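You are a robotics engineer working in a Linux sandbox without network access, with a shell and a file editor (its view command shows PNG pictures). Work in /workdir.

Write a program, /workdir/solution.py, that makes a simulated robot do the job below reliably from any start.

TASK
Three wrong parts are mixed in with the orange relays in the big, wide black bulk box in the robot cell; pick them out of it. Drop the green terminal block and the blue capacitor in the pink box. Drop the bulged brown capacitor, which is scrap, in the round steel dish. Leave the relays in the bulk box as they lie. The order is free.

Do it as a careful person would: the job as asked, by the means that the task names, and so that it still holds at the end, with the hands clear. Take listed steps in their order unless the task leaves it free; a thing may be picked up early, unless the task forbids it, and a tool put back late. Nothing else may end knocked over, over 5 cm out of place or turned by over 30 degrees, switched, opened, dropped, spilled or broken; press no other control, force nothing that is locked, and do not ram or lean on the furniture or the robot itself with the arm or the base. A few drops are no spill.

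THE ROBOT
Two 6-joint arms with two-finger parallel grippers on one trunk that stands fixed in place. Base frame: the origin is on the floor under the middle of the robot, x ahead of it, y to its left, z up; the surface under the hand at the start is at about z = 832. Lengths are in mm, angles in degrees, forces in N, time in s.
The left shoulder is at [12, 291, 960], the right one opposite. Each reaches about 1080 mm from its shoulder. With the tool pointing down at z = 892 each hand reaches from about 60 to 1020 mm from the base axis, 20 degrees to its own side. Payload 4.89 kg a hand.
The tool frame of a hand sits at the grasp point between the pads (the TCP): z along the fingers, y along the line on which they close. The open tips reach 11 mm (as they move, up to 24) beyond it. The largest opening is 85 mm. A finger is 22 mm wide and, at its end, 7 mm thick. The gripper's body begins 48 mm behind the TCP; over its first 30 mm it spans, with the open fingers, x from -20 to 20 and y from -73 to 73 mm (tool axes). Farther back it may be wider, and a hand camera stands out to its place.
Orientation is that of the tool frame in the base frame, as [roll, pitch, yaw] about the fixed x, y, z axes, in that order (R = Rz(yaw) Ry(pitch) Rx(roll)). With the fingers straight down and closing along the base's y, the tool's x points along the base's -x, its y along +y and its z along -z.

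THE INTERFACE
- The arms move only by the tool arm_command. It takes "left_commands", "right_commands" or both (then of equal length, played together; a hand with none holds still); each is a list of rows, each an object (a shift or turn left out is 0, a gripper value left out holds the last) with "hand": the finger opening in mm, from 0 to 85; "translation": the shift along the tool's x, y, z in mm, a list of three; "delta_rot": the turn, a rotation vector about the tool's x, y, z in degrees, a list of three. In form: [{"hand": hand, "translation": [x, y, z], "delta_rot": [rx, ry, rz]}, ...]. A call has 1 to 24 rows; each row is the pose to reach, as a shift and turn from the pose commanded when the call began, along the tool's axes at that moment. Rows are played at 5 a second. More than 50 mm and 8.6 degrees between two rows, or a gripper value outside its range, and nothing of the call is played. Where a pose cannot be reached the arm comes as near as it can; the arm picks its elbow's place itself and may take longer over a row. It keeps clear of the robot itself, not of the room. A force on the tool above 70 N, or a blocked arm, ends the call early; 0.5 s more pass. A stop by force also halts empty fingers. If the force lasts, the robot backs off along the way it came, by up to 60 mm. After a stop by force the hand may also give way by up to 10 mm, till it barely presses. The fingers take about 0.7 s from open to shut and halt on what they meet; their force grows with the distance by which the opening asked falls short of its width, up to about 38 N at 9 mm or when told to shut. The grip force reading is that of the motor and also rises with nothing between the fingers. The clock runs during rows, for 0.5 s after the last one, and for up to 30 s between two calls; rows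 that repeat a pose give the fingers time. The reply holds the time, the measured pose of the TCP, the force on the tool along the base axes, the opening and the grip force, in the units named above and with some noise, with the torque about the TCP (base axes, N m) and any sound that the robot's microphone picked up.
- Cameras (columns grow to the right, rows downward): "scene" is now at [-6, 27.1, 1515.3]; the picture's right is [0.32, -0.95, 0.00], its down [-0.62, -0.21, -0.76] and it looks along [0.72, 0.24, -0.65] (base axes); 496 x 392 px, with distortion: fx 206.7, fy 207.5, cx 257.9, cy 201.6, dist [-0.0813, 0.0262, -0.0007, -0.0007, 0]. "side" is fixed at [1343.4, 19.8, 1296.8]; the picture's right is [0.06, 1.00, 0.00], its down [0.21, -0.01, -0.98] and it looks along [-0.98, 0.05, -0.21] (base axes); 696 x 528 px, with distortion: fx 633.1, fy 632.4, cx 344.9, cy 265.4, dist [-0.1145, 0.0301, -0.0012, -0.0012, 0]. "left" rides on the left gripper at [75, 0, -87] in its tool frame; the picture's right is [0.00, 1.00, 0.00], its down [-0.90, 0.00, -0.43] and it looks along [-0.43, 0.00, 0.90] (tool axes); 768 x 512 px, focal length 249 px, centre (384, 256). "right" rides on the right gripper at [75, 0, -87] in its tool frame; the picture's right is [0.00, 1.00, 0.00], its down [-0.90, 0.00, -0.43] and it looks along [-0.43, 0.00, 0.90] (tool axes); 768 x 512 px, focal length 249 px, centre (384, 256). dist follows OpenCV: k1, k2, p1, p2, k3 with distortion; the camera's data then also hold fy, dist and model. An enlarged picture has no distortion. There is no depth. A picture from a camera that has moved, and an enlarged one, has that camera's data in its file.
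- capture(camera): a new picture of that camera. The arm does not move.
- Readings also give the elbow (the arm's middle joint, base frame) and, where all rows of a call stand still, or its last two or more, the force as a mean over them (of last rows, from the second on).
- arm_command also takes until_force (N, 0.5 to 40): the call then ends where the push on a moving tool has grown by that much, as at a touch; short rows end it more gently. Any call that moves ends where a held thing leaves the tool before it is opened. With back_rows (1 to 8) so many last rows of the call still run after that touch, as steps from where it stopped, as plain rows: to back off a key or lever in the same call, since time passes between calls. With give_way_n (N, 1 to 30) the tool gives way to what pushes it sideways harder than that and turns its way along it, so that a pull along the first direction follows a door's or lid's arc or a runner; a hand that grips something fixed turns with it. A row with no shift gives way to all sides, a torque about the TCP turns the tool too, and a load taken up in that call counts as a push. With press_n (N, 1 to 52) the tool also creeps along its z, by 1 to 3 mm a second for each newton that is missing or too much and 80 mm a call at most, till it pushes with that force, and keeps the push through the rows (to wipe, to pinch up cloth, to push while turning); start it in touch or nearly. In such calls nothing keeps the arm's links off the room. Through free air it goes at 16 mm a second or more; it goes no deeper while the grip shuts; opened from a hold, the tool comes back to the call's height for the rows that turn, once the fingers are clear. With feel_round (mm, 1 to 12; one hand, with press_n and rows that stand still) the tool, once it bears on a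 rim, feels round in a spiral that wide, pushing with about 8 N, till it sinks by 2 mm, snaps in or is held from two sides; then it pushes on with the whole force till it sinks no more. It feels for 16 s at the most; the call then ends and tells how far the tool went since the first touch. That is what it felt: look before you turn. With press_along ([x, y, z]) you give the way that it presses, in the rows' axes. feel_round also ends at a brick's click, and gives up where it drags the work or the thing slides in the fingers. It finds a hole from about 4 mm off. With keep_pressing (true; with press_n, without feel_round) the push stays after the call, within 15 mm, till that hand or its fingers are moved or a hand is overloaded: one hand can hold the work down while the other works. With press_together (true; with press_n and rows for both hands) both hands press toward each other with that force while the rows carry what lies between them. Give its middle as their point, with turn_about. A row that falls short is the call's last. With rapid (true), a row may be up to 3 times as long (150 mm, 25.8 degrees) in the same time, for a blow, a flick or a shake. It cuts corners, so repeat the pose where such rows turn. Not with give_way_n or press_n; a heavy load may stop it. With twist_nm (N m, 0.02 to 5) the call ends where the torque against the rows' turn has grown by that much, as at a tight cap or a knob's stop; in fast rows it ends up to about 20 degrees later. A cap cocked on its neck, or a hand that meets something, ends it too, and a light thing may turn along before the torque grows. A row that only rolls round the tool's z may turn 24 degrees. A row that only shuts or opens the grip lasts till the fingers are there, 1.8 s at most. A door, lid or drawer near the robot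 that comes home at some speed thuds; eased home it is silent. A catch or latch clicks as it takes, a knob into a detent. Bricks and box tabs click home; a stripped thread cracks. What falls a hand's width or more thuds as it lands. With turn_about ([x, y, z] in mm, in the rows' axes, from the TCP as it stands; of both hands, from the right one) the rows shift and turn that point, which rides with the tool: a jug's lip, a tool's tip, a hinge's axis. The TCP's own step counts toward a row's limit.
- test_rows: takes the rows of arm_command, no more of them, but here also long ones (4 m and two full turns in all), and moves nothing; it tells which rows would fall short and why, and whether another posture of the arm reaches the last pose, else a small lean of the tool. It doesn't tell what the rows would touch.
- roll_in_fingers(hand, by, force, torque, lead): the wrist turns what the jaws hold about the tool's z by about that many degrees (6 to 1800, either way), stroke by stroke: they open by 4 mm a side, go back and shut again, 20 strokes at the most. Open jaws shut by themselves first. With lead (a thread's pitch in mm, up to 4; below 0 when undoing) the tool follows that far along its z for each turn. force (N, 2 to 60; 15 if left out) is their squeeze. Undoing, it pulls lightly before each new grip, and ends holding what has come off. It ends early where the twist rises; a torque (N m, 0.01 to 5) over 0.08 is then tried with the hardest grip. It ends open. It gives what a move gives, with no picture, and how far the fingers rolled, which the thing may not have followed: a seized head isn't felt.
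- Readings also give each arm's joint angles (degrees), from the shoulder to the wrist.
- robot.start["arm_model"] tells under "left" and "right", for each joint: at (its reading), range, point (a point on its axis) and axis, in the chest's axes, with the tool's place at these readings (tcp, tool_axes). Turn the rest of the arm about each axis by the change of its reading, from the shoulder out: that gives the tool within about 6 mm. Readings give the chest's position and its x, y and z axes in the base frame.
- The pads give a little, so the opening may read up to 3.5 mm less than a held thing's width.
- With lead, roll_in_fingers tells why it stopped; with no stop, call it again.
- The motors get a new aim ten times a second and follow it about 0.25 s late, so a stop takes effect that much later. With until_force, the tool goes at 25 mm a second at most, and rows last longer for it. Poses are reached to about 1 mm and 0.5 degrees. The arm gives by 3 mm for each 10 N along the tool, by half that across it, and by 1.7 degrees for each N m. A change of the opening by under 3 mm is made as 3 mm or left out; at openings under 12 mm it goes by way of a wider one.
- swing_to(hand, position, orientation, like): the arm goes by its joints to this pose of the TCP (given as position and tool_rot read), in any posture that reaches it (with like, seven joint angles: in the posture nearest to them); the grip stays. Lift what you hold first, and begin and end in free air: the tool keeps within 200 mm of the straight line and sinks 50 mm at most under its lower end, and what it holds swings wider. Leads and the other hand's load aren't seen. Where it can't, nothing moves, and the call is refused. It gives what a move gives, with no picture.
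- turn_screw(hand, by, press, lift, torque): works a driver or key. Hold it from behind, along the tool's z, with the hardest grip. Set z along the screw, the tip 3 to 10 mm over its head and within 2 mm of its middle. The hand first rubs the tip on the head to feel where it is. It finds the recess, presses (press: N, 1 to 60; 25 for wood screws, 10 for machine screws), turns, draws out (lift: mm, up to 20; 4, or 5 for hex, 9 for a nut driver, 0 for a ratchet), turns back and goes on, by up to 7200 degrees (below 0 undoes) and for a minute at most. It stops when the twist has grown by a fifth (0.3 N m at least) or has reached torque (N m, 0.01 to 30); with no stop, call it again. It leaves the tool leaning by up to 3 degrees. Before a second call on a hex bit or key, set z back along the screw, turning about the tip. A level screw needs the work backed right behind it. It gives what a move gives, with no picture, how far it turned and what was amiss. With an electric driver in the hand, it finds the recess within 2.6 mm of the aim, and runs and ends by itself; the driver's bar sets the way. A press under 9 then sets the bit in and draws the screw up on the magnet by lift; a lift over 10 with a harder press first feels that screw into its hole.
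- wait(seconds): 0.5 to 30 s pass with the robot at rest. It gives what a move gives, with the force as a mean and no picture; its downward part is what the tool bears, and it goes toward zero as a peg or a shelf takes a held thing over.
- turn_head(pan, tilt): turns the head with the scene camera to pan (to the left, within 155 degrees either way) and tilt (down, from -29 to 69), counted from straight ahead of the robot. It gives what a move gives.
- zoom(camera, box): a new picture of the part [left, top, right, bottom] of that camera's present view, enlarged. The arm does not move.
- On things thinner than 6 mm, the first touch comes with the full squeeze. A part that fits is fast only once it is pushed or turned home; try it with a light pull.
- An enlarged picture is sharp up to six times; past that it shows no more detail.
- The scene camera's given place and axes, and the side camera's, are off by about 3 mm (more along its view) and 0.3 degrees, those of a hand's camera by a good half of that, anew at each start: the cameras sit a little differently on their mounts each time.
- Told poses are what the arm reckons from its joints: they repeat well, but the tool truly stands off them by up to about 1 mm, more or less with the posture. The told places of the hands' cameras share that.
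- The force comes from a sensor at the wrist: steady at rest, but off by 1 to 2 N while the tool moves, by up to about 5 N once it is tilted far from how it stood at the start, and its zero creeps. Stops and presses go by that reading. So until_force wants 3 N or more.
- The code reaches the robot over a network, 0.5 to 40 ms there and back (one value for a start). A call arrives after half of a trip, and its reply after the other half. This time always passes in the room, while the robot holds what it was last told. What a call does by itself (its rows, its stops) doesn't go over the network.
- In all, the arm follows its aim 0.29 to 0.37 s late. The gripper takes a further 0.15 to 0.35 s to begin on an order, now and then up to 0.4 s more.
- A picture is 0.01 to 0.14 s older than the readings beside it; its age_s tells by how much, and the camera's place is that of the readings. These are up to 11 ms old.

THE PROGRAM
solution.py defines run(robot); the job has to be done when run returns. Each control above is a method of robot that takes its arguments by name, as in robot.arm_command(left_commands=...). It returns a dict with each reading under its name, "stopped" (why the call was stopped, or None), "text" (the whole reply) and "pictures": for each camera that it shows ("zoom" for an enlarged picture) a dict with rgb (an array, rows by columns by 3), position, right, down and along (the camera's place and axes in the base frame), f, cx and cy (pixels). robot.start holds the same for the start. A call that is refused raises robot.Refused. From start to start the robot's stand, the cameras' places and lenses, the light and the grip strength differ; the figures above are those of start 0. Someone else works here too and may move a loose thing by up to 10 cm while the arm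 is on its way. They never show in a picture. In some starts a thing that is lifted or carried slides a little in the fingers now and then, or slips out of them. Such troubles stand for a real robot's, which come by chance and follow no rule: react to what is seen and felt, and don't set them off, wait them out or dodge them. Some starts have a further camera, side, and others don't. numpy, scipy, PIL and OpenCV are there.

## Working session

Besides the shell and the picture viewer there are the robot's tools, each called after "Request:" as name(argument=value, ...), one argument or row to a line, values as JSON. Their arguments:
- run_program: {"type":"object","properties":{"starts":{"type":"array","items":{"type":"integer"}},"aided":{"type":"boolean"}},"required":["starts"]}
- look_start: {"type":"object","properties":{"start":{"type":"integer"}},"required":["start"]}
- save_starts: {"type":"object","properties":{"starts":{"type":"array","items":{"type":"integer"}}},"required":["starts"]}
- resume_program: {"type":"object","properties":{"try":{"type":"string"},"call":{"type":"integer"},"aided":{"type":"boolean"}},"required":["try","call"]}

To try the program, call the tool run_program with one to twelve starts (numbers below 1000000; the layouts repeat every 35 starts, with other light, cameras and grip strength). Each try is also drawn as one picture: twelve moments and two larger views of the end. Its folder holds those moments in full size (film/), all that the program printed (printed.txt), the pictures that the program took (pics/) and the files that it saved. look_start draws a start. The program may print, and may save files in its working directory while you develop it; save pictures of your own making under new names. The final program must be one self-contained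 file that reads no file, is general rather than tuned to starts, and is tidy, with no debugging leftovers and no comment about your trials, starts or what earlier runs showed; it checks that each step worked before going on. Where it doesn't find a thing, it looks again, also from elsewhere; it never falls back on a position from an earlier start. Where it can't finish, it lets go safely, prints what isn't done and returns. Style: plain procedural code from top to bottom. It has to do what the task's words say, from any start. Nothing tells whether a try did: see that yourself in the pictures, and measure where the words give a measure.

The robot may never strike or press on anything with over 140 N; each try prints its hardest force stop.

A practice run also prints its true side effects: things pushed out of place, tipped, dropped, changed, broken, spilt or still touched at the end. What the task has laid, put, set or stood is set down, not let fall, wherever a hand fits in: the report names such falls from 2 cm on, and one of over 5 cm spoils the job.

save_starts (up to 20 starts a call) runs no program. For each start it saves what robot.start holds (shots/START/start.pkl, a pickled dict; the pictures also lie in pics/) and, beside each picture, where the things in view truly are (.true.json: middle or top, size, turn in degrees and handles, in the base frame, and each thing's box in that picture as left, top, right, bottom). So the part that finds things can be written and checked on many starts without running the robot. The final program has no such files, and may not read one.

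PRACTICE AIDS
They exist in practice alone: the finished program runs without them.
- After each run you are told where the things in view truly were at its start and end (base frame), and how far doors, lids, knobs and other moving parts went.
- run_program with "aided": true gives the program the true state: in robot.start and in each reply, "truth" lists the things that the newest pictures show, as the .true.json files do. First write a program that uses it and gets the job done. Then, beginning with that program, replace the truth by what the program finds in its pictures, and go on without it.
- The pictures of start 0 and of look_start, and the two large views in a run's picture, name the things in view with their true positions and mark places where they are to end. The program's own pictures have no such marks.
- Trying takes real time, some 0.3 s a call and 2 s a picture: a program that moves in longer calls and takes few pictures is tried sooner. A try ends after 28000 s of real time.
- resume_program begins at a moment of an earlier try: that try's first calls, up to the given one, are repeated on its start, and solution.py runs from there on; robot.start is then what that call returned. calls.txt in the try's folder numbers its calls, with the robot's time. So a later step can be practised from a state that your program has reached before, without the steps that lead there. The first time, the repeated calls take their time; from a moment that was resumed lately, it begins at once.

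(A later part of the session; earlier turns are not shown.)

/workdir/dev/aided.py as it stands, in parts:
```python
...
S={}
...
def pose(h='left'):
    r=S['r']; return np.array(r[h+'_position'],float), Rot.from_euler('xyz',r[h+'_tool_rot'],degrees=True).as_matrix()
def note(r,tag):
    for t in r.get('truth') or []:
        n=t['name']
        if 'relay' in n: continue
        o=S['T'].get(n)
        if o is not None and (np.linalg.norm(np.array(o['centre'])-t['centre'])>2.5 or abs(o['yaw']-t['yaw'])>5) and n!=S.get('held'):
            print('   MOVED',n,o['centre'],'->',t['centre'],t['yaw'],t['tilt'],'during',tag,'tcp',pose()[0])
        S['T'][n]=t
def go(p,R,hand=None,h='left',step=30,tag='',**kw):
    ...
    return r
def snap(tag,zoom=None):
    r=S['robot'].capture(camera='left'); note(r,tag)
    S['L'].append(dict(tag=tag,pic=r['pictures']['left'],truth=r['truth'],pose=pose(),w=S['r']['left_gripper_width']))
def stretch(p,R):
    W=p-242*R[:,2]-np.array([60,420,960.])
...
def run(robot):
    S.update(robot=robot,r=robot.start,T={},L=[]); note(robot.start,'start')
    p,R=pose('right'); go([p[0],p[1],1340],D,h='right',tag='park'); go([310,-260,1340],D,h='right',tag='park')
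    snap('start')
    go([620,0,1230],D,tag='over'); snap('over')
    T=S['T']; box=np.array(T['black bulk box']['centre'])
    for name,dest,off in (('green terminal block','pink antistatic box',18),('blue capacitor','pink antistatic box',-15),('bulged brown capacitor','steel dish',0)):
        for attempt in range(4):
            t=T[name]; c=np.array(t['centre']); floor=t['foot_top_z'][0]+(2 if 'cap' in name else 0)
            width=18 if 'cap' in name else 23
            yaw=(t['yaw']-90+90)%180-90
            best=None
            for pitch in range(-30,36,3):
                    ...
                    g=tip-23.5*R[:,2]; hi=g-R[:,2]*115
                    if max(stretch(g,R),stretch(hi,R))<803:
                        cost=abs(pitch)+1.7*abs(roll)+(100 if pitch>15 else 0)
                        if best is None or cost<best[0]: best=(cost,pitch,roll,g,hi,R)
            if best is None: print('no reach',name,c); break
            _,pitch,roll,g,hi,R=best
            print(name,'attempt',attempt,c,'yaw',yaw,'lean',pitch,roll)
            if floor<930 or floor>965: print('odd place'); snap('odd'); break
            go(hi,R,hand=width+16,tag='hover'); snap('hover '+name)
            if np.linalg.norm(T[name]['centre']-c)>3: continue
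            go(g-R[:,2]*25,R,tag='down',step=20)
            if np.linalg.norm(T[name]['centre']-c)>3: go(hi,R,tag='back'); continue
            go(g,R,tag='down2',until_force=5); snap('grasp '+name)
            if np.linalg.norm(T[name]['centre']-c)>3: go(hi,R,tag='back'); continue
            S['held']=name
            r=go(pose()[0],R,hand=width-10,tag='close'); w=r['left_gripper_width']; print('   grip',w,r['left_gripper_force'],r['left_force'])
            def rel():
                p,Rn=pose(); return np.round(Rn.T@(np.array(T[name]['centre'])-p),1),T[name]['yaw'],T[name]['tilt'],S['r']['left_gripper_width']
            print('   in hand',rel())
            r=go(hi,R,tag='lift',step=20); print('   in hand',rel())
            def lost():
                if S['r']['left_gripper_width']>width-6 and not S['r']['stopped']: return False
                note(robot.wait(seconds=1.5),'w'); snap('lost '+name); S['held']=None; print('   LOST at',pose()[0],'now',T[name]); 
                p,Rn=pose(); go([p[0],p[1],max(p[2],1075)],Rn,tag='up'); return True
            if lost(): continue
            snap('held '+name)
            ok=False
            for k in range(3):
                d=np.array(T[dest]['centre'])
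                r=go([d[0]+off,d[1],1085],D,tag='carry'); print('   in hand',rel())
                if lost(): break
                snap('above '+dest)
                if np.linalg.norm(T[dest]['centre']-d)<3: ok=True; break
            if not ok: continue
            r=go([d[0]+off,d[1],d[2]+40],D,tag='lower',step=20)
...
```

Request:
run_program(
  starts=[3,4,5,6,7,8,9,10,11,12,13,14],
  aided=true,
)

```text
start 3: the program ran to its end; ended at 66 s after 52 calls; force stops 0; side effects: none; picture: runs/006_start3/film.png
truly, at the start (base frame, mm): green terminal block middle [680.0, -70.0, 946.0], turned 90.0 degrees; pink antistatic box middle [758.0, 228.0, 988.0], turned 90.0 degrees; blue capacitor middle [634.0, -110.0, 949.0], turned 90.0 degrees; bulged brown capacitor middle [689.0, -135.0, 949.0], turned 90.0 degrees; steel dish middle [620.0, 100.0, 969.0], turned 90.0 degrees; orange relay middle [600.0, -205.0, 947.0], turned 171.0 degrees; orange relay middle [661.0, -209.0, 947.0], turned -113.0 degrees; orange relay middle [698.0, -202.0, 947.0], turned -75.0 degrees; black bulk box middle [700.0, -125.0, 978.0], turned 90.0 degrees; orange relay middle [595.0, -43.0, 947.0], turned 4.0 degrees; orange relay middle [723.0, -182.0, 947.0], turned 96.0 degrees; orange relay middle [751.0, -209.0, 947.0], turned -11.0 degrees; orange relay middle [754.0, -171.0, 947.0], turned -98.0 degrees; orange relay middle [790.0, -209.0, 947.0], turned 150.0 degrees; orange relay middle [743.0, -80.0, 947.0], turned -89.0 degrees; orange relay middle [785.0, -147.0, 947.0], turned -112.0 degrees
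truly, at the end (base frame, mm): green terminal block middle [777.0, 228.0, 971.0], turned 90.0 degrees; pink antistatic box middle [758.0, 228.0, 988.0], turned 90.0 degrees; blue capacitor middle [745.0, 228.0, 977.0], turned 88.0 degrees; bulged brown capacitor middle [619.0, 101.0, 957.0], turned 90.0 degrees; steel dish middle [620.0, 100.0, 969.0], turned 90.0 degrees; orange relay middle [595.0, -43.0, 947.0], turned 4.0 degrees; black bulk box middle [700.0, -125.0, 978.0], turned 90.0 degrees; orange relay middle [739.0, -40.0, 947.0], turned -152.0 degrees; orange relay middle [743.0, -80.0, 947.0], turned -89.0 degrees; orange relay middle [794.0, -53.0, 947.0], turned 148.0 degrees; orange relay middle [790.0, -101.0, 947.0], turned 177.0 degrees; orange relay middle [600.0, -205.0, 947.0], turned 171.0 degrees; orange relay middle [723.0, -182.0, 947.0], turned 96.0 degrees; orange relay middle [661.0, -209.0, 947.0], turned -113.0 degrees; orange relay middle [698.0, -202.0, 947.0], turned -75.0 degrees; orange relay middle [754.0, -171.0, 947.0], turned -98.0 degrees

start 4: the program ran to its end; ended at 67 s after 52 calls; force stops 0; side effects: none; picture: runs/006_start4/film.png
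truly, at the start (base frame, mm): green terminal block middle [730.0, -170.0, 946.0], turned 90.0 degrees; pink antistatic box middle [808.0, 128.0, 988.0], turned 90.0 degrees; blue capacitor middle [684.0, -210.0, 949.0], turned 90.0 degrees; bulged brown capacitor middle [739.0, -235.0, 949.0], turned 90.0 degrees; steel dish middle [670.0, 0.0, 969.0], turned 90.0 degrees; orange relay middle [650.0, -305.0, 947.0], turned 171.0 degrees; orange relay middle [645.0, -143.0, 947.0], turned 4.0 degrees; orange relay middle [711.0, -309.0, 947.0], turned -113.0 degrees; black bulk box middle [750.0, -225.0, 978.0], turned 90.0 degrees; orange relay middle [748.0, -302.0, 947.0], turned -75.0 degrees; orange relay middle [773.0, -282.0, 947.0], turned 96.0 degrees; orange relay middle [793.0, -180.0, 947.0], turned -89.0 degrees; orange relay middle [804.0, -271.0, 947.0], turned -98.0 degrees; orange relay middle [801.0, -309.0, 947.0], turned -11.0 degrees; orange relay middle [789.0, -140.0, 947.0], turned -152.0 degrees; orange relay middle [835.0, -247.0, 947.0], turned -112.0 degrees
truly, at the end (base frame, mm): green terminal block middle [826.0, 128.0, 972.0], turned 89.0 degrees; pink antistatic box middle [808.0, 128.0, 988.0], turned 90.0 degrees; blue capacitor middle [793.0, 129.0, 977.0], turned 88.0 degrees; bulged brown capacitor middle [670.0, -2.0, 957.0], turned 92.0 degrees; steel dish middle [670.0, 0.0, 969.0], turned 90.0 degrees; orange relay middle [646.0, -143.0, 947.0], turned 4.0 degrees; orange relay middle [789.0, -140.0, 947.0], turned -152.0 degrees; black bulk box middle [750.0, -225.0, 978.0], turned 90.0 degrees; orange relay middle [793.0, -180.0, 947.0], turned -89.0 degrees; orange relay middle [844.0, -153.0, 947.0], turned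 148.0 degrees; orange relay middle [840.0, -201.0, 947.0], turned 177.0 degrees; narrow white tray middle [920.0, 50.0, 953.0], turned 90.0 degrees; orange relay middle [650.0, -305.0, 947.0], turned 171.0 degrees; orange relay middle [774.0, -282.0, 947.0], turned 96.0 degrees; orange relay middle [711.0, -308.0, 947.0], turned -113.0 degrees; orange relay middle [804.0, -271.0, 947.0], turned -98.0 degrees

start 5: the program ran to its end; ended at 64 s after 52 calls; force stops 0; side effects: none; picture: runs/006_start5/film.png
truly, at the start (base frame, mm): green terminal block middle [680.0, -120.0, 946.0], turned 90.0 degrees; pink antistatic box middle [758.0, 178.0, 988.0], turned 90.0 degrees; blue capacitor middle [634.0, -160.0, 949.0], turned 90.0 degrees; bulged brown capacitor middle [689.0, -185.0, 949.0], turned 90.0 degrees; steel dish middle [620.0, 50.0, 969.0], turned 90.0 degrees; orange relay middle [600.0, -254.0, 947.0], turned 171.0 degrees; orange relay middle [596.0, -92.0, 947.0], turned 4.0 degrees; orange relay middle [661.0, -258.0, 947.0], turned -113.0 degrees; black bulk box middle [700.0, -175.0, 978.0], turned 90.0 degrees; orange relay middle [698.0, -252.0, 947.0], turned -75.0 degrees; orange relay middle [724.0, -232.0, 947.0], turned 96.0 degrees
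truly, at the end (base frame, mm): green terminal block middle [776.0, 178.0, 972.0], turned 90.0 degrees; pink antistatic box middle [758.0, 178.0, 988.0], turned 90.0 degrees; blue capacitor middle [743.0, 178.0, 977.0], turned 88.0 degrees; bulged brown capacitor middle [620.0, 51.0, 957.0], turned 90.0 degrees; steel dish middle [620.0, 50.0, 969.0], turned 90.0 degrees; orange relay middle [596.0, -92.0, 947.0], turned 4.0 degrees; orange relay middle [739.0, -89.0, 947.0], turned -152.0 degrees; black bulk box middle [700.0, -175.0, 978.0], turned 90.0 degrees; orange relay middle [743.0, -130.0, 947.0], turned -89.0 degrees; orange relay middle [794.0, -102.0, 947.0], turned 148.0 degrees; orange relay middle [790.0, -151.0, 947.0], turned 177.0 degrees; orange relay middle [724.0, -232.0, 947.0], turned 96.0 degrees; orange relay middle [600.0, -254.0, 947.0], turned 171.0 degrees; orange relay middle [785.0, -197.0, 947.0], turned -112.0 degrees; orange relay middle [754.0, -221.0, 947.0], turned -98.0 degrees; orange relay middle [661.0, -258.0, 947.0], turned -113.0 degrees

start 6: the program ran to its end; ended at 63 s after 52 calls; force stops 0; side effects: none; picture: runs/006_start6/film.png
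truly, at the start (base frame, mm): green terminal block middle [680.0, -70.0, 946.0], turned 90.0 degrees; pink antistatic box middle [758.0, 228.0, 988.0], turned 90.0 degrees; blue capacitor middle [634.0, -110.0, 949.0], turned 90.0 degrees; bulged brown capacitor middle [689.0, -135.0, 949.0], turned 90.0 degrees; steel dish middle [620.0, 100.0, 969.0], turned 90.0 degrees; orange relay middle [595.0, -43.0, 947.0], turned 4.0 degrees
truly, at the end (base frame, mm): green terminal block middle [778.0, 227.0, 971.0], turned 90.0 degrees; pink antistatic box middle [758.0, 228.0, 988.0], turned 90.0 degrees; blue capacitor middle [745.0, 228.0, 977.0], turned 88.0 degrees; bulged brown capacitor middle [620.0, 99.0, 957.0], turned 90.0 degrees; steel dish middle [620.0, 100.0, 969.0], turned 90.0 degrees; orange relay middle [595.0, -43.0, 947.0], turned 4.0 degrees; black bulk box middle [700.0, -125.0, 978.0], turned 90.0 degrees; orange relay middle [739.0, -40.0, 947.0], turned -152.0 degrees; orange relay middle [743.0, -80.0, 947.0], turned -89.0 degrees; orange relay middle [794.0, -53.0, 947.0], turned 148.0 degrees; orange relay middle [790.0, -101.0, 947.0], turned 177.0 degrees; orange relay middle [600.0, -205.0, 947.0], turned 171.0 degrees; orange relay middle [723.0, -182.0, 947.0], turned 96.0 degrees; orange relay middle [661.0, -209.0, 947.0], turned -113.0 degrees; orange relay middle [698.0, -202.0, 947.0], turned -75.0 degrees; orange relay middle [754.0, -171.0, 947.0], turned -98.0 degrees

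start 7: the program ran to its end; ended at 62 s after 52 calls; force stops 0; side effects: none; picture: runs/006_start7/film.png
truly, at the start (base frame, mm): green terminal block middle [730.0, -170.0, 946.0], turned 90.0 degrees; pink antistatic box middle [808.0, 128.0, 988.0], turned 90.0 degrees; blue capacitor middle [684.0, -210.0, 949.0], turned 90.0 degrees; bulged brown capacitor middle [739.0, -235.0, 949.0], turned 90.0 degrees; steel dish middle [670.0, 0.0, 969.0], turned 90.0 degrees; orange relay middle [646.0, -142.0, 947.0], turned 4.0 degrees; orange relay middle [650.0, -304.0, 947.0], turned 171.0 degrees; orange relay middle [711.0, -308.0, 947.0], turned -113.0 degrees; black bulk box middle [750.0, -225.0, 978.0], turned 90.0 degrees
truly, at the end (base frame, mm): green terminal block middle [826.0, 128.0, 972.0], turned 91.0 degrees; pink antistatic box middle [808.0, 128.0, 988.0], turned 90.0 degrees; blue capacitor middle [792.0, 129.0, 977.0], turned 88.0 degrees; bulged brown capacitor middle [671.0, 6.0, 957.0], turned 91.0 degrees; steel dish middle [670.0, 0.0, 969.0], turned 90.0 degrees; orange relay middle [646.0, -142.0, 947.0], turned 4.0 degrees; orange relay middle [789.0, -139.0, 947.0], turned -152.0 degrees; black bulk box middle [750.0, -225.0, 978.0], turned 90.0 degrees; orange relay middle [793.0, -180.0, 947.0], turned -89.0 degrees; orange relay middle [844.0, -152.0, 947.0], turned 148.0 degrees; orange relay middle [840.0, -201.0, 947.0], turned 177.0 degrees; narrow white tray middle [920.0, 50.0, 953.0], turned 90.0 degrees; orange relay middle [650.0, -304.0, 947.0], turned 171.0 degrees; orange relay middle [774.0, -282.0, 947.0], turned 96.0 degrees; orange relay middle [711.0, -308.0, 947.0], turned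 -113.0 degrees; orange relay middle [804.0, -271.0, 947.0], turned -98.0 degrees

start 8: the program ran to its end; ended at 81 s after 71 calls; force stops 0; side effects: none; picture: runs/006_start8/film.png
truly, at the start (base frame, mm): green terminal block middle [680.0, -120.0, 946.0], turned 90.0 degrees; pink antistatic box middle [758.0, 178.0, 988.0], turned 90.0 degrees; blue capacitor middle [634.0, -160.0, 949.0], turned 90.0 degrees; bulged brown capacitor middle [689.0, -185.0, 949.0], turned 90.0 degrees; steel dish middle [620.0, 50.0, 969.0], turned 90.0 degrees; orange relay middle [595.0, -93.0, 947.0], turned 4.0 degrees; orange relay middle [600.0, -255.0, 947.0], turned 171.0 degrees
truly, at the end (base frame, mm): green terminal block middle [629.0, -91.0, 946.0], turned 95.0 degrees; pink antistatic box middle [758.0, 178.0, 988.0], turned 90.0 degrees; blue capacitor middle [745.0, 178.0, 977.0], turned 89.0 degrees; bulged brown capacitor middle [618.0, 56.0, 957.0], turned 91.0 degrees; steel dish middle [620.0, 50.0, 969.0], turned 90.0 degrees; orange relay middle [595.0, -90.0, 947.0], turned 4.0 degrees; orange relay middle [739.0, -88.0, 947.0], turned -153.0 degrees; black bulk box middle [699.0, -173.0, 978.0], turned 90.0 degrees; orange relay middle [742.0, -129.0, 947.0], turned -90.0 degrees; orange relay middle [794.0, -102.0, 947.0], turned 148.0 degrees; orange relay middle [790.0, -150.0, 947.0], turned 177.0 degrees; orange relay middle [723.0, -230.0, 947.0], turned 96.0 degrees; orange relay middle [599.0, -252.0, 947.0], turned 170.0 degrees; orange relay middle [784.0, -196.0, 947.0], turned -113.0 degrees; orange relay middle [753.0, -220.0, 947.0], turned -98.0 degrees; orange relay middle [660.0, -257.0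, 947.0], turned -114.0 degrees

start 9: the program ran to its end; ended at 62 s after 52 calls; force stops 0; side effects: none; picture: runs/006_start9/film.png
truly, at the start (base frame, mm): green terminal block middle [680.0, -70.0, 946.0], turned 90.0 degrees; pink antistatic box middle [758.0, 228.0, 988.0], turned 90.0 degrees; blue capacitor middle [634.0, -110.0, 949.0], turned 90.0 degrees; bulged brown capacitor middle [689.0, -135.0, 949.0], turned 90.0 degrees; steel dish middle [620.0, 100.0, 969.0], turned 90.0 degrees; orange relay middle [600.0, -205.0, 947.0], turned 171.0 degrees; orange relay middle [661.0, -209.0, 947.0], turned -113.0 degrees; orange relay middle [595.0, -43.0, 947.0], turned 4.0 degrees; orange relay middle [698.0, -202.0, 947.0], turned -75.0 degrees; black bulk box middle [700.0, -125.0, 978.0], turned 90.0 degrees
truly, at the end (base frame, mm): green terminal block middle [776.0, 229.0, 972.0], turned 95.0 degrees; pink antistatic box middle [758.0, 228.0, 988.0], turned 90.0 degrees; blue capacitor middle [745.0, 228.0, 977.0], turned 89.0 degrees; bulged brown capacitor middle [617.0, 100.0, 957.0], turned 90.0 degrees; steel dish middle [620.0, 100.0, 969.0], turned 90.0 degrees; orange relay middle [595.0, -43.0, 947.0], turned 4.0 degrees; orange relay middle [739.0, -40.0, 947.0], turned -152.0 degrees; black bulk box middle [700.0, -125.0, 978.0], turned 90.0 degrees; orange relay middle [743.0, -80.0, 947.0], turned -89.0 degrees; orange relay middle [794.0, -53.0, 947.0], turned 148.0 degrees; orange relay middle [790.0, -101.0, 947.0], turned 177.0 degrees; orange relay middle [600.0, -205.0, 947.0], turned 171.0 degrees; orange relay middle [723.0, -182.0, 947.0], turned 96.0 degrees; orange relay middle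 [661.0, -209.0, 947.0], turned -113.0 degrees; orange relay middle [698.0, -202.0, 947.0], turned -75.0 degrees; orange relay middle [754.0, -171.0, 947.0], turned -98.0 degrees

start 10: the program ran to its end; ended at 66 s after 52 calls; force stops 0; side effects: none; picture: runs/006_start10/film.png
truly, at the start (base frame, mm): green terminal block middle [730.0, -170.0, 946.0], turned 90.0 degrees; pink antistatic box middle [808.0, 128.0, 988.0], turned 90.0 degrees; blue capacitor middle [684.0, -210.0, 949.0], turned 90.0 degrees; bulged brown capacitor middle [739.0, -235.0, 949.0], turned 90.0 degrees; steel dish middle [670.0, 0.0, 969.0], turned 90.0 degrees
truly, at the end (base frame, mm): green terminal block middle [826.0, 129.0, 972.0], turned 91.0 degrees; pink antistatic box middle [808.0, 128.0, 988.0], turned 90.0 degrees; blue capacitor middle [792.0, 129.0, 977.0], turned 88.0 degrees; bulged brown capacitor middle [669.0, 6.0, 957.0], turned 91.0 degrees; steel dish middle [670.0, 0.0, 969.0], turned 90.0 degrees; orange relay middle [646.0, -142.0, 947.0], turned 4.0 degrees; orange relay middle [789.0, -139.0, 947.0], turned -152.0 degrees; black bulk box middle [750.0, -225.0, 978.0], turned 90.0 degrees; orange relay middle [793.0, -180.0, 947.0], turned -89.0 degrees; orange relay middle [844.0, -152.0, 947.0], turned 148.0 degrees; orange relay middle [840.0, -201.0, 947.0], turned 177.0 degrees; narrow white tray middle [920.0, 50.0, 953.0], turned 90.0 degrees; orange relay middle [650.0, -304.0, 947.0], turned 171.0 degrees; orange relay middle [774.0, -282.0, 947.0], turned 96.0 degrees; orange relay middle [711.0, -308.0, 947.0], turned -113.0 degrees; orange relay middle [835.0, -247.0, 947.0], turned -112.0 degrees

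start 11: the program ran to its end; ended at 61 s after 52 calls; force stops 0; side effects: none; picture: runs/006_start11/film.png
truly, at the start (base frame, mm): green terminal block middle [680.0, -120.0, 946.0], turned 90.0 degrees; pink antistatic box middle [758.0, 178.0, 988.0], turned 90.0 degrees; blue capacitor middle [634.0, -160.0, 949.0], turned 90.0 degrees; bulged brown capacitor middle [689.0, -185.0, 949.0], turned 90.0 degrees; steel dish middle [620.0, 50.0, 969.0], turned 90.0 degrees; orange relay middle [600.0, -255.0, 947.0], turned 171.0 degrees; orange relay middle [661.0, -259.0, 947.0], turned -113.0 degrees; orange relay middle [698.0, -252.0, 947.0], turned -75.0 degrees; orange relay middle [595.0, -93.0, 947.0], turned 4.0 degrees; black bulk box middle [700.0, -175.0, 978.0], turned 90.0 degrees; orange relay middle [723.0, -232.0, 947.0], turned 96.0 degrees; orange relay middle [751.0, -259.0, 947.0], turned -11.0 degrees; orange relay middle [754.0, -221.0, 947.0], turned -98.0 degrees; orange relay middle [743.0, -130.0, 947.0], turned -89.0 degrees; orange relay middle [790.0, -259.0, 947.0], turned 150.0 degrees; orange relay middle [785.0, -197.0, 947.0], turned -112.0 degrees
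truly, at the end (base frame, mm): green terminal block middle [778.0, 177.0, 971.0], turned 90.0 degrees; pink antistatic box middle [758.0, 178.0, 988.0], turned 90.0 degrees; blue capacitor middle [745.0, 177.0, 977.0], turned 89.0 degrees; bulged brown capacitor middle [617.0, 50.0, 957.0], turned 90.0 degrees; steel dish middle [620.0, 50.0, 969.0], turned 90.0 degrees; orange relay middle [595.0, -93.0, 947.0], turned 4.0 degrees; orange relay middle [739.0, -90.0, 947.0], turned -152.0 degrees; black bulk box middle [700.0, -175.0, 978.0], turned 90.0 degrees; orange relay middle [743.0, -130.0, 947.0], turned -89.0 degrees; orange relay middle [794.0, -103.0, 947.0], turned 148.0 degrees; orange relay middle [790.0, -151.0, 947.0], turned 177.0 degrees; orange relay middle [723.0, -232.0, 947.0], turned 96.0 degrees; orange relay middle [600.0, -255.0, 947.0], turned 171.0 degrees; orange relay middle [785.0, -197.0, 947.0], turned -112.0 degrees; orange relay middle [754.0, -221.0, 947.0], turned -98.0 degrees; orange relay middle [661.0, -259.0, 947.0], turned -113.0 degrees

start 12: the program ran to its end; ended at 64 s after 52 calls; force stops 0; side effects: none; picture: runs/006_start12/film.png
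truly, at the start (base frame, mm): green terminal block middle [730.0, -170.0, 946.0], turned 90.0 degrees; pink antistatic box middle [808.0, 128.0, 988.0], turned 90.0 degrees; blue capacitor middle [684.0, -210.0, 949.0], turned 90.0 degrees; bulged brown capacitor middle [739.0, -235.0, 949.0], turned 90.0 degrees; steel dish middle [670.0, 0.0, 969.0], turned 90.0 degrees
truly, at the end (base frame, mm): green terminal block middle [826.0, 128.0, 972.0], turned 88.0 degrees; pink antistatic box middle [808.0, 128.0, 988.0], turned 90.0 degrees; blue capacitor middle [793.0, 127.0, 977.0], turned 88.0 degrees; bulged brown capacitor middle [669.0, 0.0, 957.0], turned 92.0 degrees; steel dish middle [670.0, 0.0, 969.0], turned 90.0 degrees; orange relay middle [645.0, -143.0, 947.0], turned 4.0 degrees; orange relay middle [789.0, -140.0, 947.0], turned -152.0 degrees; black bulk box middle [750.0, -225.0, 978.0], turned 90.0 degrees; orange relay middle [793.0, -180.0, 947.0], turned -89.0 degrees; orange relay middle [844.0, -153.0, 947.0], turned 148.0 degrees; orange relay middle [840.0, -201.0, 947.0], turned 177.0 degrees; narrow white tray middle [920.0, 50.0, 953.0], turned 90.0 degrees; orange relay middle [650.0, -305.0, 947.0], turned 171.0 degrees; orange relay middle [773.0, -282.0, 947.0], turned 96.0 degrees; orange relay middle [711.0, -308.0, 947.0], turned -113.0 degrees; orange relay middle [804.0, -271.0, 947.0], turned -98.0 degrees

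start 13: the program ran to its end; ended at 69 s after 56 calls; force stops 0; side effects: none; picture: runs/006_start13/film.png
truly, at the start (base frame, mm): green terminal block middle [680.0, -120.0, 946.0], turned 90.0 degrees; pink antistatic box middle [758.0, 178.0, 988.0], turned 90.0 degrees; blue capacitor middle [634.0, -160.0, 949.0], turned 90.0 degrees; bulged brown capacitor middle [689.0, -185.0, 949.0], turned 90.0 degrees; steel dish middle [620.0, 50.0, 969.0], turned 90.0 degrees; orange relay middle [595.0, -93.0, 947.0], turned 4.0 degrees; orange relay middle [600.0, -255.0, 947.0], turned 171.0 degrees
truly, at the end (base frame, mm): green terminal block middle [776.0, 178.0, 972.0], turned 90.0 degrees; pink antistatic box middle [758.0, 178.0, 988.0], turned 90.0 degrees; blue capacitor middle [744.0, 177.0, 977.0], turned 89.0 degrees; bulged brown capacitor middle [618.0, 50.0, 957.0], turned 88.0 degrees; steel dish middle [620.0, 50.0, 969.0], turned 90.0 degrees; orange relay middle [595.0, -93.0, 947.0], turned 4.0 degrees; orange relay middle [739.0, -90.0, 947.0], turned -152.0 degrees; black bulk box middle [700.0, -175.0, 978.0], turned 90.0 degrees; orange relay middle [743.0, -130.0, 947.0], turned -89.0 degrees; orange relay middle [794.0, -103.0, 947.0], turned 148.0 degrees; orange relay middle [790.0, -151.0, 947.0], turned 177.0 degrees; orange relay middle [723.0, -232.0, 947.0], turned 96.0 degrees; orange relay middle [600.0, -255.0, 947.0], turned 171.0 degrees; orange relay middle [785.0, -197.0, 947.0], turned -112.0 degrees; orange relay middle [754.0, -221.0, 947.0], turned -98.0 degrees; orange relay middle [661.0, -259.0, 947.0], turned -113.0 degrees

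start 14: the program ran to its end; ended at 94 s after 76 calls; force stops 0; side effects: none; picture: runs/006_start14/film.png
truly, at the start (base frame, mm): green terminal block middle [730.0, -170.0, 946.0], turned 90.0 degrees; pink antistatic box middle [808.0, 128.0, 988.0], turned 90.0 degrees; blue capacitor middle [684.0, -210.0, 949.0], turned 90.0 degrees; bulged brown capacitor middle [739.0, -235.0, 949.0], turned 90.0 degrees; steel dish middle [670.0, 0.0, 969.0], turned 90.0 degrees; orange relay middle [650.0, -305.0, 947.0], turned 171.0 degrees
truly, at the end (base frame, mm): green terminal block middle [826.0, 128.0, 972.0], turned 91.0 degrees; pink antistatic box middle [808.0, 128.0, 988.0], turned 90.0 degrees; blue capacitor middle [792.0, 128.0, 977.0], turned 88.0 degrees; bulged brown capacitor middle [669.0, 0.0, 957.0], turned 88.0 degrees; steel dish middle [670.0, 0.0, 969.0], turned 90.0 degrees; orange relay middle [646.0, -137.0, 947.0], turned 4.0 degrees; orange relay middle [789.0, -134.0, 947.0], turned -152.0 degrees; black bulk box middle [750.0, -219.0, 978.0], turned 90.0 degrees; orange relay middle [793.0, -175.0, 947.0], turned -89.0 degrees; orange relay middle [844.0, -148.0, 947.0], turned 148.0 degrees; orange relay middle [840.0, -196.0, 947.0], turned 177.0 degrees; orange relay middle [650.0, -299.0, 947.0], turned 171.0 degrees; narrow white tray middle [920.0, 50.0, 953.0], turned 90.0 degrees; orange relay middle [711.0, -303.0, 947.0], turned -113.0 degrees; orange relay middle [773.0, -277.0, 947.0], turned 96.0 degrees; orange relay middle [748.0, -297.0, 947.0], turned -76.0 degrees
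```

```bash
cd /workdir; for s in 8 13 14; do echo == $s; grep -v "in hand" runs/006_start$s/log.txt | cut -c1-230 | head -24; done; grep -c -E "MOVED|LOST" runs/006*/log.txt | tr '\n' ' '
```

```text
== 8
green terminal block attempt 0 [ 680. -120.  946.] yaw 0.0 lean 0 0
   MOVED green terminal block [680.0, -120.0, 946.0] -> [629.0, -93.0, 946.0] 95.0 90 during down tcp [ 679.7 -119.8  989.7]
green terminal block attempt 1 [629. -93. 946.] yaw 5.0 lean 0 0
    down2 15.3 ["stopped in row 1 (left hand): the force on the tool changed by as much as was asked; the commanded pose now lies on the row's line, as far along as the tool got"] [629.4, -94.4, 1003.5] 38.4
   grip 12.4 0.0 [-0.3, -0.3, 0.3]
   LOST at [ 628.8  -92.7 1079.7] now {'name': 'green terminal block', 'centre': [629.0, -93.0, 946.0], 'size': [23.0, 13.0, 20.0], 'yaw': 95.0, 'tilt': 90, 'foot_top_z': [940.0, 953.0]}
green terminal block attempt 2 [629. -93. 946.] yaw 5.0 lean 0 0
    down2 25.8 ["stopped in row 1 (left hand): the force on the tool changed by as much as was asked; the commanded pose now lies on the row's line, as far along as the tool got"] [629.1, -94.3, 1003.1] 39.3
   grip 13.3 0.2 [0.2, 0.3, 0.2]
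   LOST at [ 628.6  -94.1 1079.3] now {'name': 'green terminal block', 'centre': [629.0, -92.0, 946.0], 'size': [23.0, 13.0, 20.0], 'yaw': 95.0, 'tilt': 90, 'foot_top_z': [940.0, 953.0]}
green terminal block attempt 3 [629. -92. 946.] yaw 5.0 lean 0 0
    down2 36.2 ["stopped in row 1 (left hand): the force on the tool changed by as much as was asked; the commanded pose now lies on the row's line, as far along as the tool got"] [629.2, -92.8, 1003.4] 38.8
   grip 12.8 0.1 [-0.4, 0.4, 0.1]
   LOST at [ 629.   -91.9 1078.9] now {'name': 'green terminal block', 'centre': [629.0, -91.0, 946.0], 'size': [23.0, 13.0, 20.0], 'yaw': 95.0, 'tilt': 90, 'foot_top_z': [940.0, 953.0]}
blue capacitor attempt 0 [ 634. -158.  949.] yaw 0.0 lean 0 0
   grip 17.2 22.8 [0.1, 0.1, 0.8]
   placed [745.0, 178.0, 977.0] [758.0, 178.0, 988.0]
bulged brown capacitor attempt 0 [ 688. -183.  949.] yaw 0.0 lean 9 0
   grip 17.2 21.2 [-0.4, -0.1, 0.1]
   placed [618.0, 56.0, 957.0] [620.0, 50.0, 969.0]
== 13
green terminal block attempt 0 [ 680. -120.  946.] yaw 0.0 lean 0 0
   MOVED green terminal block [680.0, -120.0, 946.0] -> [639.0, -121.0, 946.0] 91.0 90 during down tcp [ 680.5 -119.8  989.7]
green terminal block attempt 1 [ 639. -121.  946.] yaw 1.0 lean 0 0
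   MOVED blue capacitor [634.0, -160.0, 949.0] -> [634.0, -163.0, 949.0] 90.0 90 during down2 tcp [ 638.9 -121.2  965. ]
   grip 23.1 39.8 [0.2, 0.2, 1.1]
   placed [776.0, 178.0, 972.0] [758.0, 178.0, 988.0]
blue capacitor attempt 0 [ 634. -163.  949.] yaw 0.0 lean 0 0
   grip 17.2 36.3 [-0.3, 0.2, 0.7]
   placed [744.0, 177.0, 977.0] [758.0, 178.0, 988.0]
bulged brown capacitor attempt 0 [ 689. -185.  949.] yaw 0.0 lean 9 0
   grip 17.7 35.4 [0.0, -0.7, 0.2]
   placed [618.0, 50.0, 957.0] [620.0, 50.0, 969.0]
== 14
green terminal block attempt 0 [ 730. -170.  946.] yaw 0.0 lean 12 0
   grip 23.1 21.0 [-1.2, 0.1, 0.9]
   placed [826.0, 128.0, 972.0] [808.0, 128.0, 988.0]
blue capacitor attempt 0 [ 684. -210.  949.] yaw 0.0 lean 12 0
   MOVED blue capacitor [684.0, -210.0, 949.0] -> [718.0, -151.0, 949.0] 25.0 90 during down tcp [ 674.8 -210.3  991.2]
blue capacitor attempt 1 [ 718. -151.  949.] yaw -65.0 lean 9 0
    down2 36.6 ["stopped in row 1 (left hand): the force on the tool changed by as much as was asked; the commanded pose now lies on the row's line, as far along as the tool got"] [715.5, -146.1, 981.6] 33.3
   grip 7.9 0.1 [0.4, 0.5, 0.6]
   LOST at [ 709.2 -131.4 1081.3] now {'name': 'blue capacitor', 'centre': [715.0, -150.0, 949.0], 'size': [18.0, 18.0, 28.0], 'yaw': 25.0, 'tilt': 90, 'foot_top_z': [938.0, 960.0]}
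blue capacitor attempt 2 [ 715. -150.  949.] yaw -65.0 lean 9 0
    down2 48.1 ["stopped in row 1 (left hand): the force on the tool changed by as much as was asked; the commanded pose now lies on the row's line, as far along as the tool got"] [713.1, -146.3, 976.5] 34.0
    close 50.0 ['stopped in row 1 (left hand): the held thing left the tool; the commanded pose is now the measured one'] [713.0, -146.0, 981.1] 7.9
   grip 7.9 0.1 [-0.3, -0.2, 0.6]
   LOST at [ 705.9 -131.3 1080. ] now {'name': 'blue capacitor', 'centre': [715.0, -150.0, 949.0], 'size': [18.0, 18.0, 28.0], 'yaw': 26.0, 'tilt': 90, 'foot_top_z': [938.0, 960.0]}
blue capacitor attempt 3 [ 715. -150.  949.] yaw -64.0 lean 9 0
    down2 60.2 ["stopped in row 1 (left hand): the force on the tool changed by as much as was asked; the commanded pose now lies on the row's line, as far along as the tool got"] [713.4, -147.6, 968.0] 34.0
   grip 17.5 21.6 [-0.7, 0.4, 0.2]
   placed [792.0, 128.0, 977.0] [808.0, 128.0, 988.0]
bulged brown capacitor attempt 0 [ 739. -232.  949.] yaw 0.0 lean 15 9
   grip 17.5 22.8 [0.2, 0.4, 0.1]
    lower2 88.8 ["stopped in row 1 (left hand): the force on the tool changed by as much as was asked; the commanded pose now lies on the row's line, as far along as the tool got"] [670.1, 0.3, 984.2] 17.5
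   placed [669.0, 0.0, 957.0] [670.0, 0.0, 969.0]
runs/006_start10/log.txt:0 runs/006_start11/log.txt:0 runs/006_start12/log.txt:0 runs/006_start13/log.txt:2 runs/006_start14/log.txt:3 runs/006_start3/log.txt:0 runs/006_start4/log.txt:0 runs/006_start5/log.txt:0 runs/006_start6/log.txt:0 runs/006_start7/log.txt:0 runs/006_start8/log.txt:4 runs/006_start9/log.txt:0 
```

```bash
cd /workdir; cat > dev/data.py <<'E'
import pickle, glob, numpy as np, cv2
def load(pattern='runs/00[56]_start*/shots.pkl'):
    out=[]
    for f in sorted(glob.glob(pattern)):
        for s in pickle.load(open(f,'rb')):
            s['run']=f.split('/')[1]; out.append(s)
    return out
def proj(c,P):
    d=np.asarray(P,float)-c['position']; z=d@c['along']
    return np.stack([c['cx']+c['f']*(d@c['right'])/z,c['cy']+c['f']*(d@c['down'])/z],-1)
def tile(ims,cols,out):
    h=max(i.shape[0] for i in ims); w=max(i.shape[1] for i in ims)
    M=np.zeros(((len(ims)+cols-1)//cols*h,cols*w,3),np.uint8)
    for k,i in enumerate(ims):
        r,c=divmod(k,cols); M[r*h:r*h+i.shape[0],c*w:c*w+i.shape[1]]=i
    cv2.imwrite(out,M[...,::-1])
E
cat > /tmp/g.py <<'E'
import sys; sys.path.insert(0,'dev')
from data import *
L=load()
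ims=[s['pic']['rgb'][40:420,150:620] for s in L if s['tag']=='hover green terminal block']
seen=set(); ims=[]
for s in L:
    if s['tag']=='hover green terminal block' and s['run'] not in seen:
        seen.add(s['run']); ims.append(s['pic']['rgb'][60:360,170:560])
tile(ims,5,'/tmp/v/a.png')
E
python3 /tmp/g.py
```

```text
(no output)
```

View /tmp/v/a.png

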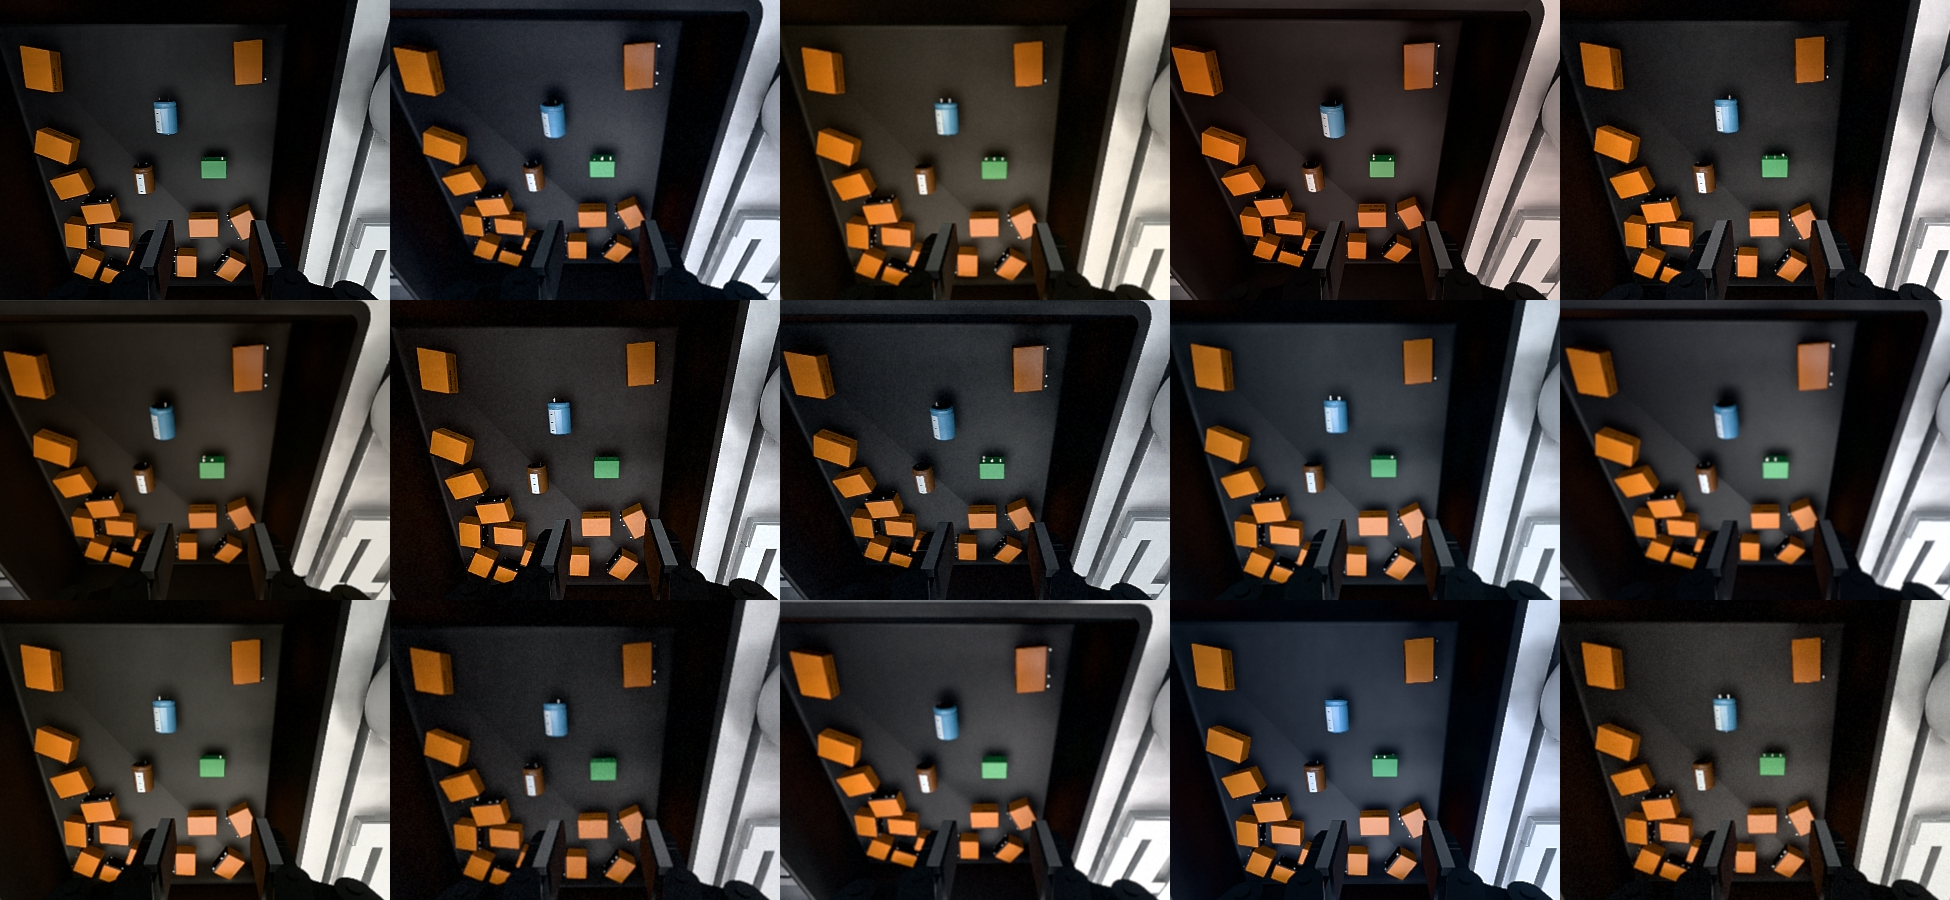

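```bash
cd /workdir; cat > /tmp/g.py <<'E'
import sys; sys.path.insert(0,'dev')
from data import *
L=load()
ims=[]
for run in ['006_start10','006_start5','006_start3']:
    for s in L:
        if s['run']==run and s['tag'].split()[0] in('grasp','held','above','after') :
            ims.append(s['pic']['rgb'][110:400,224:544])
tile(ims[:24],6,'/tmp/v/a.png')
E
python3 /tmp/g.py
```

```text
(no output)
```

View /tmp/v/a.png

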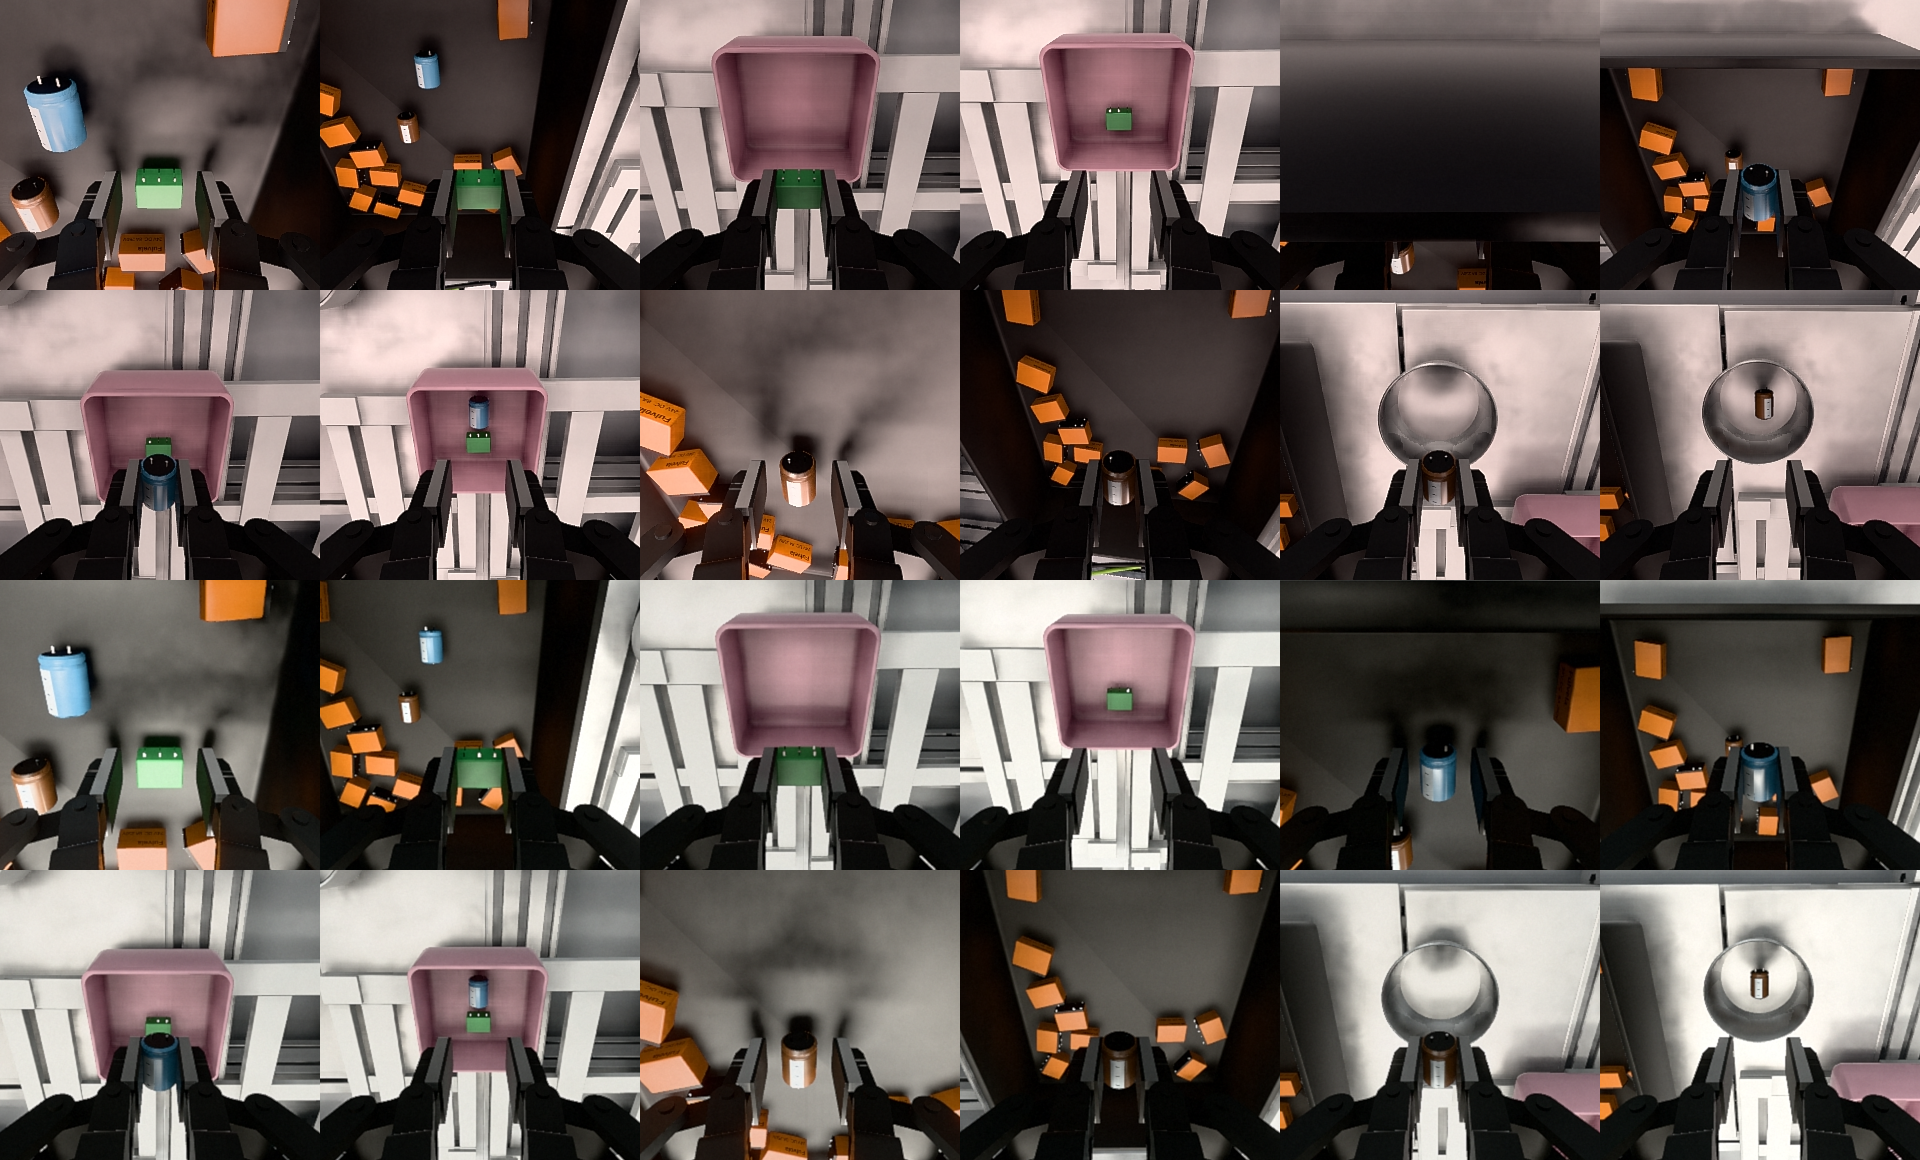

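```bash
cd /workdir; python3 - <<'E'
s=open('dev/aided.py').read()
s=s.replace('''def snap(tag,zoom=None):
    r=S['robot'].capture(camera='left'); note(r,tag)
    S['L'].append(dict(tag=tag,pic=r['pictures']['left'],truth=r['truth'],pose=pose(),w=S['r']['left_gripper_width']))
''','''def snap(tag,zoom=None,cam='left'):
    r=S['robot'].capture(camera=cam); note(r,tag)
    c=r['pictures'][cam]
    S['L'].append(dict(tag=tag,pic=c,truth=list(S['T'].values())+[t for t in r['truth'] if 'relay' in t['name']],pose=pose(),w=S['r']['left_gripper_width']))
    if zoom is not None:
        d=np.array(zoom[0])-c['position']; z=d@c['along']; u=c['cx']+c['f']*(d@c['right'])/z; v=c['cy']+c['f']*(d@c['down'])/z; h=zoom[1]*c['f']/z
        H,W=c['rgb'].shape[:2]
        r=S['robot'].zoom(camera=cam,box=[int(max(0,u-h*W/H)),int(max(0,v-h)),int(min(W,u+h*W/H)),int(min(H,v+h))])
        S['L'].append(dict(S['L'][-1],tag='zoom '+tag,pic=r['pictures']['zoom']))
''')
s=s.replace("snap('hover '+name)","snap('hover '+name,(c,60))")
s=s.replace("snap('over')","snap('over'); S['r']=robot.turn_head(pan=0,tilt=38); snap('head',([700,0,960],260),'scene'); go([600,-100,1180],D,tag='over2'); snap('over2',(S['T']['green terminal block']['centre'],130))")
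s=s.replace("            snap('held '+name)\n","")
s=s.replace("r=go(hi,R,tag='lift',step=20); print","r=go(hi,R,tag='lift',step=20); print")
open('dev/aided.py','w').write(s)
E
cp dev/aided.py solution.py
```

```text
(no output)
```

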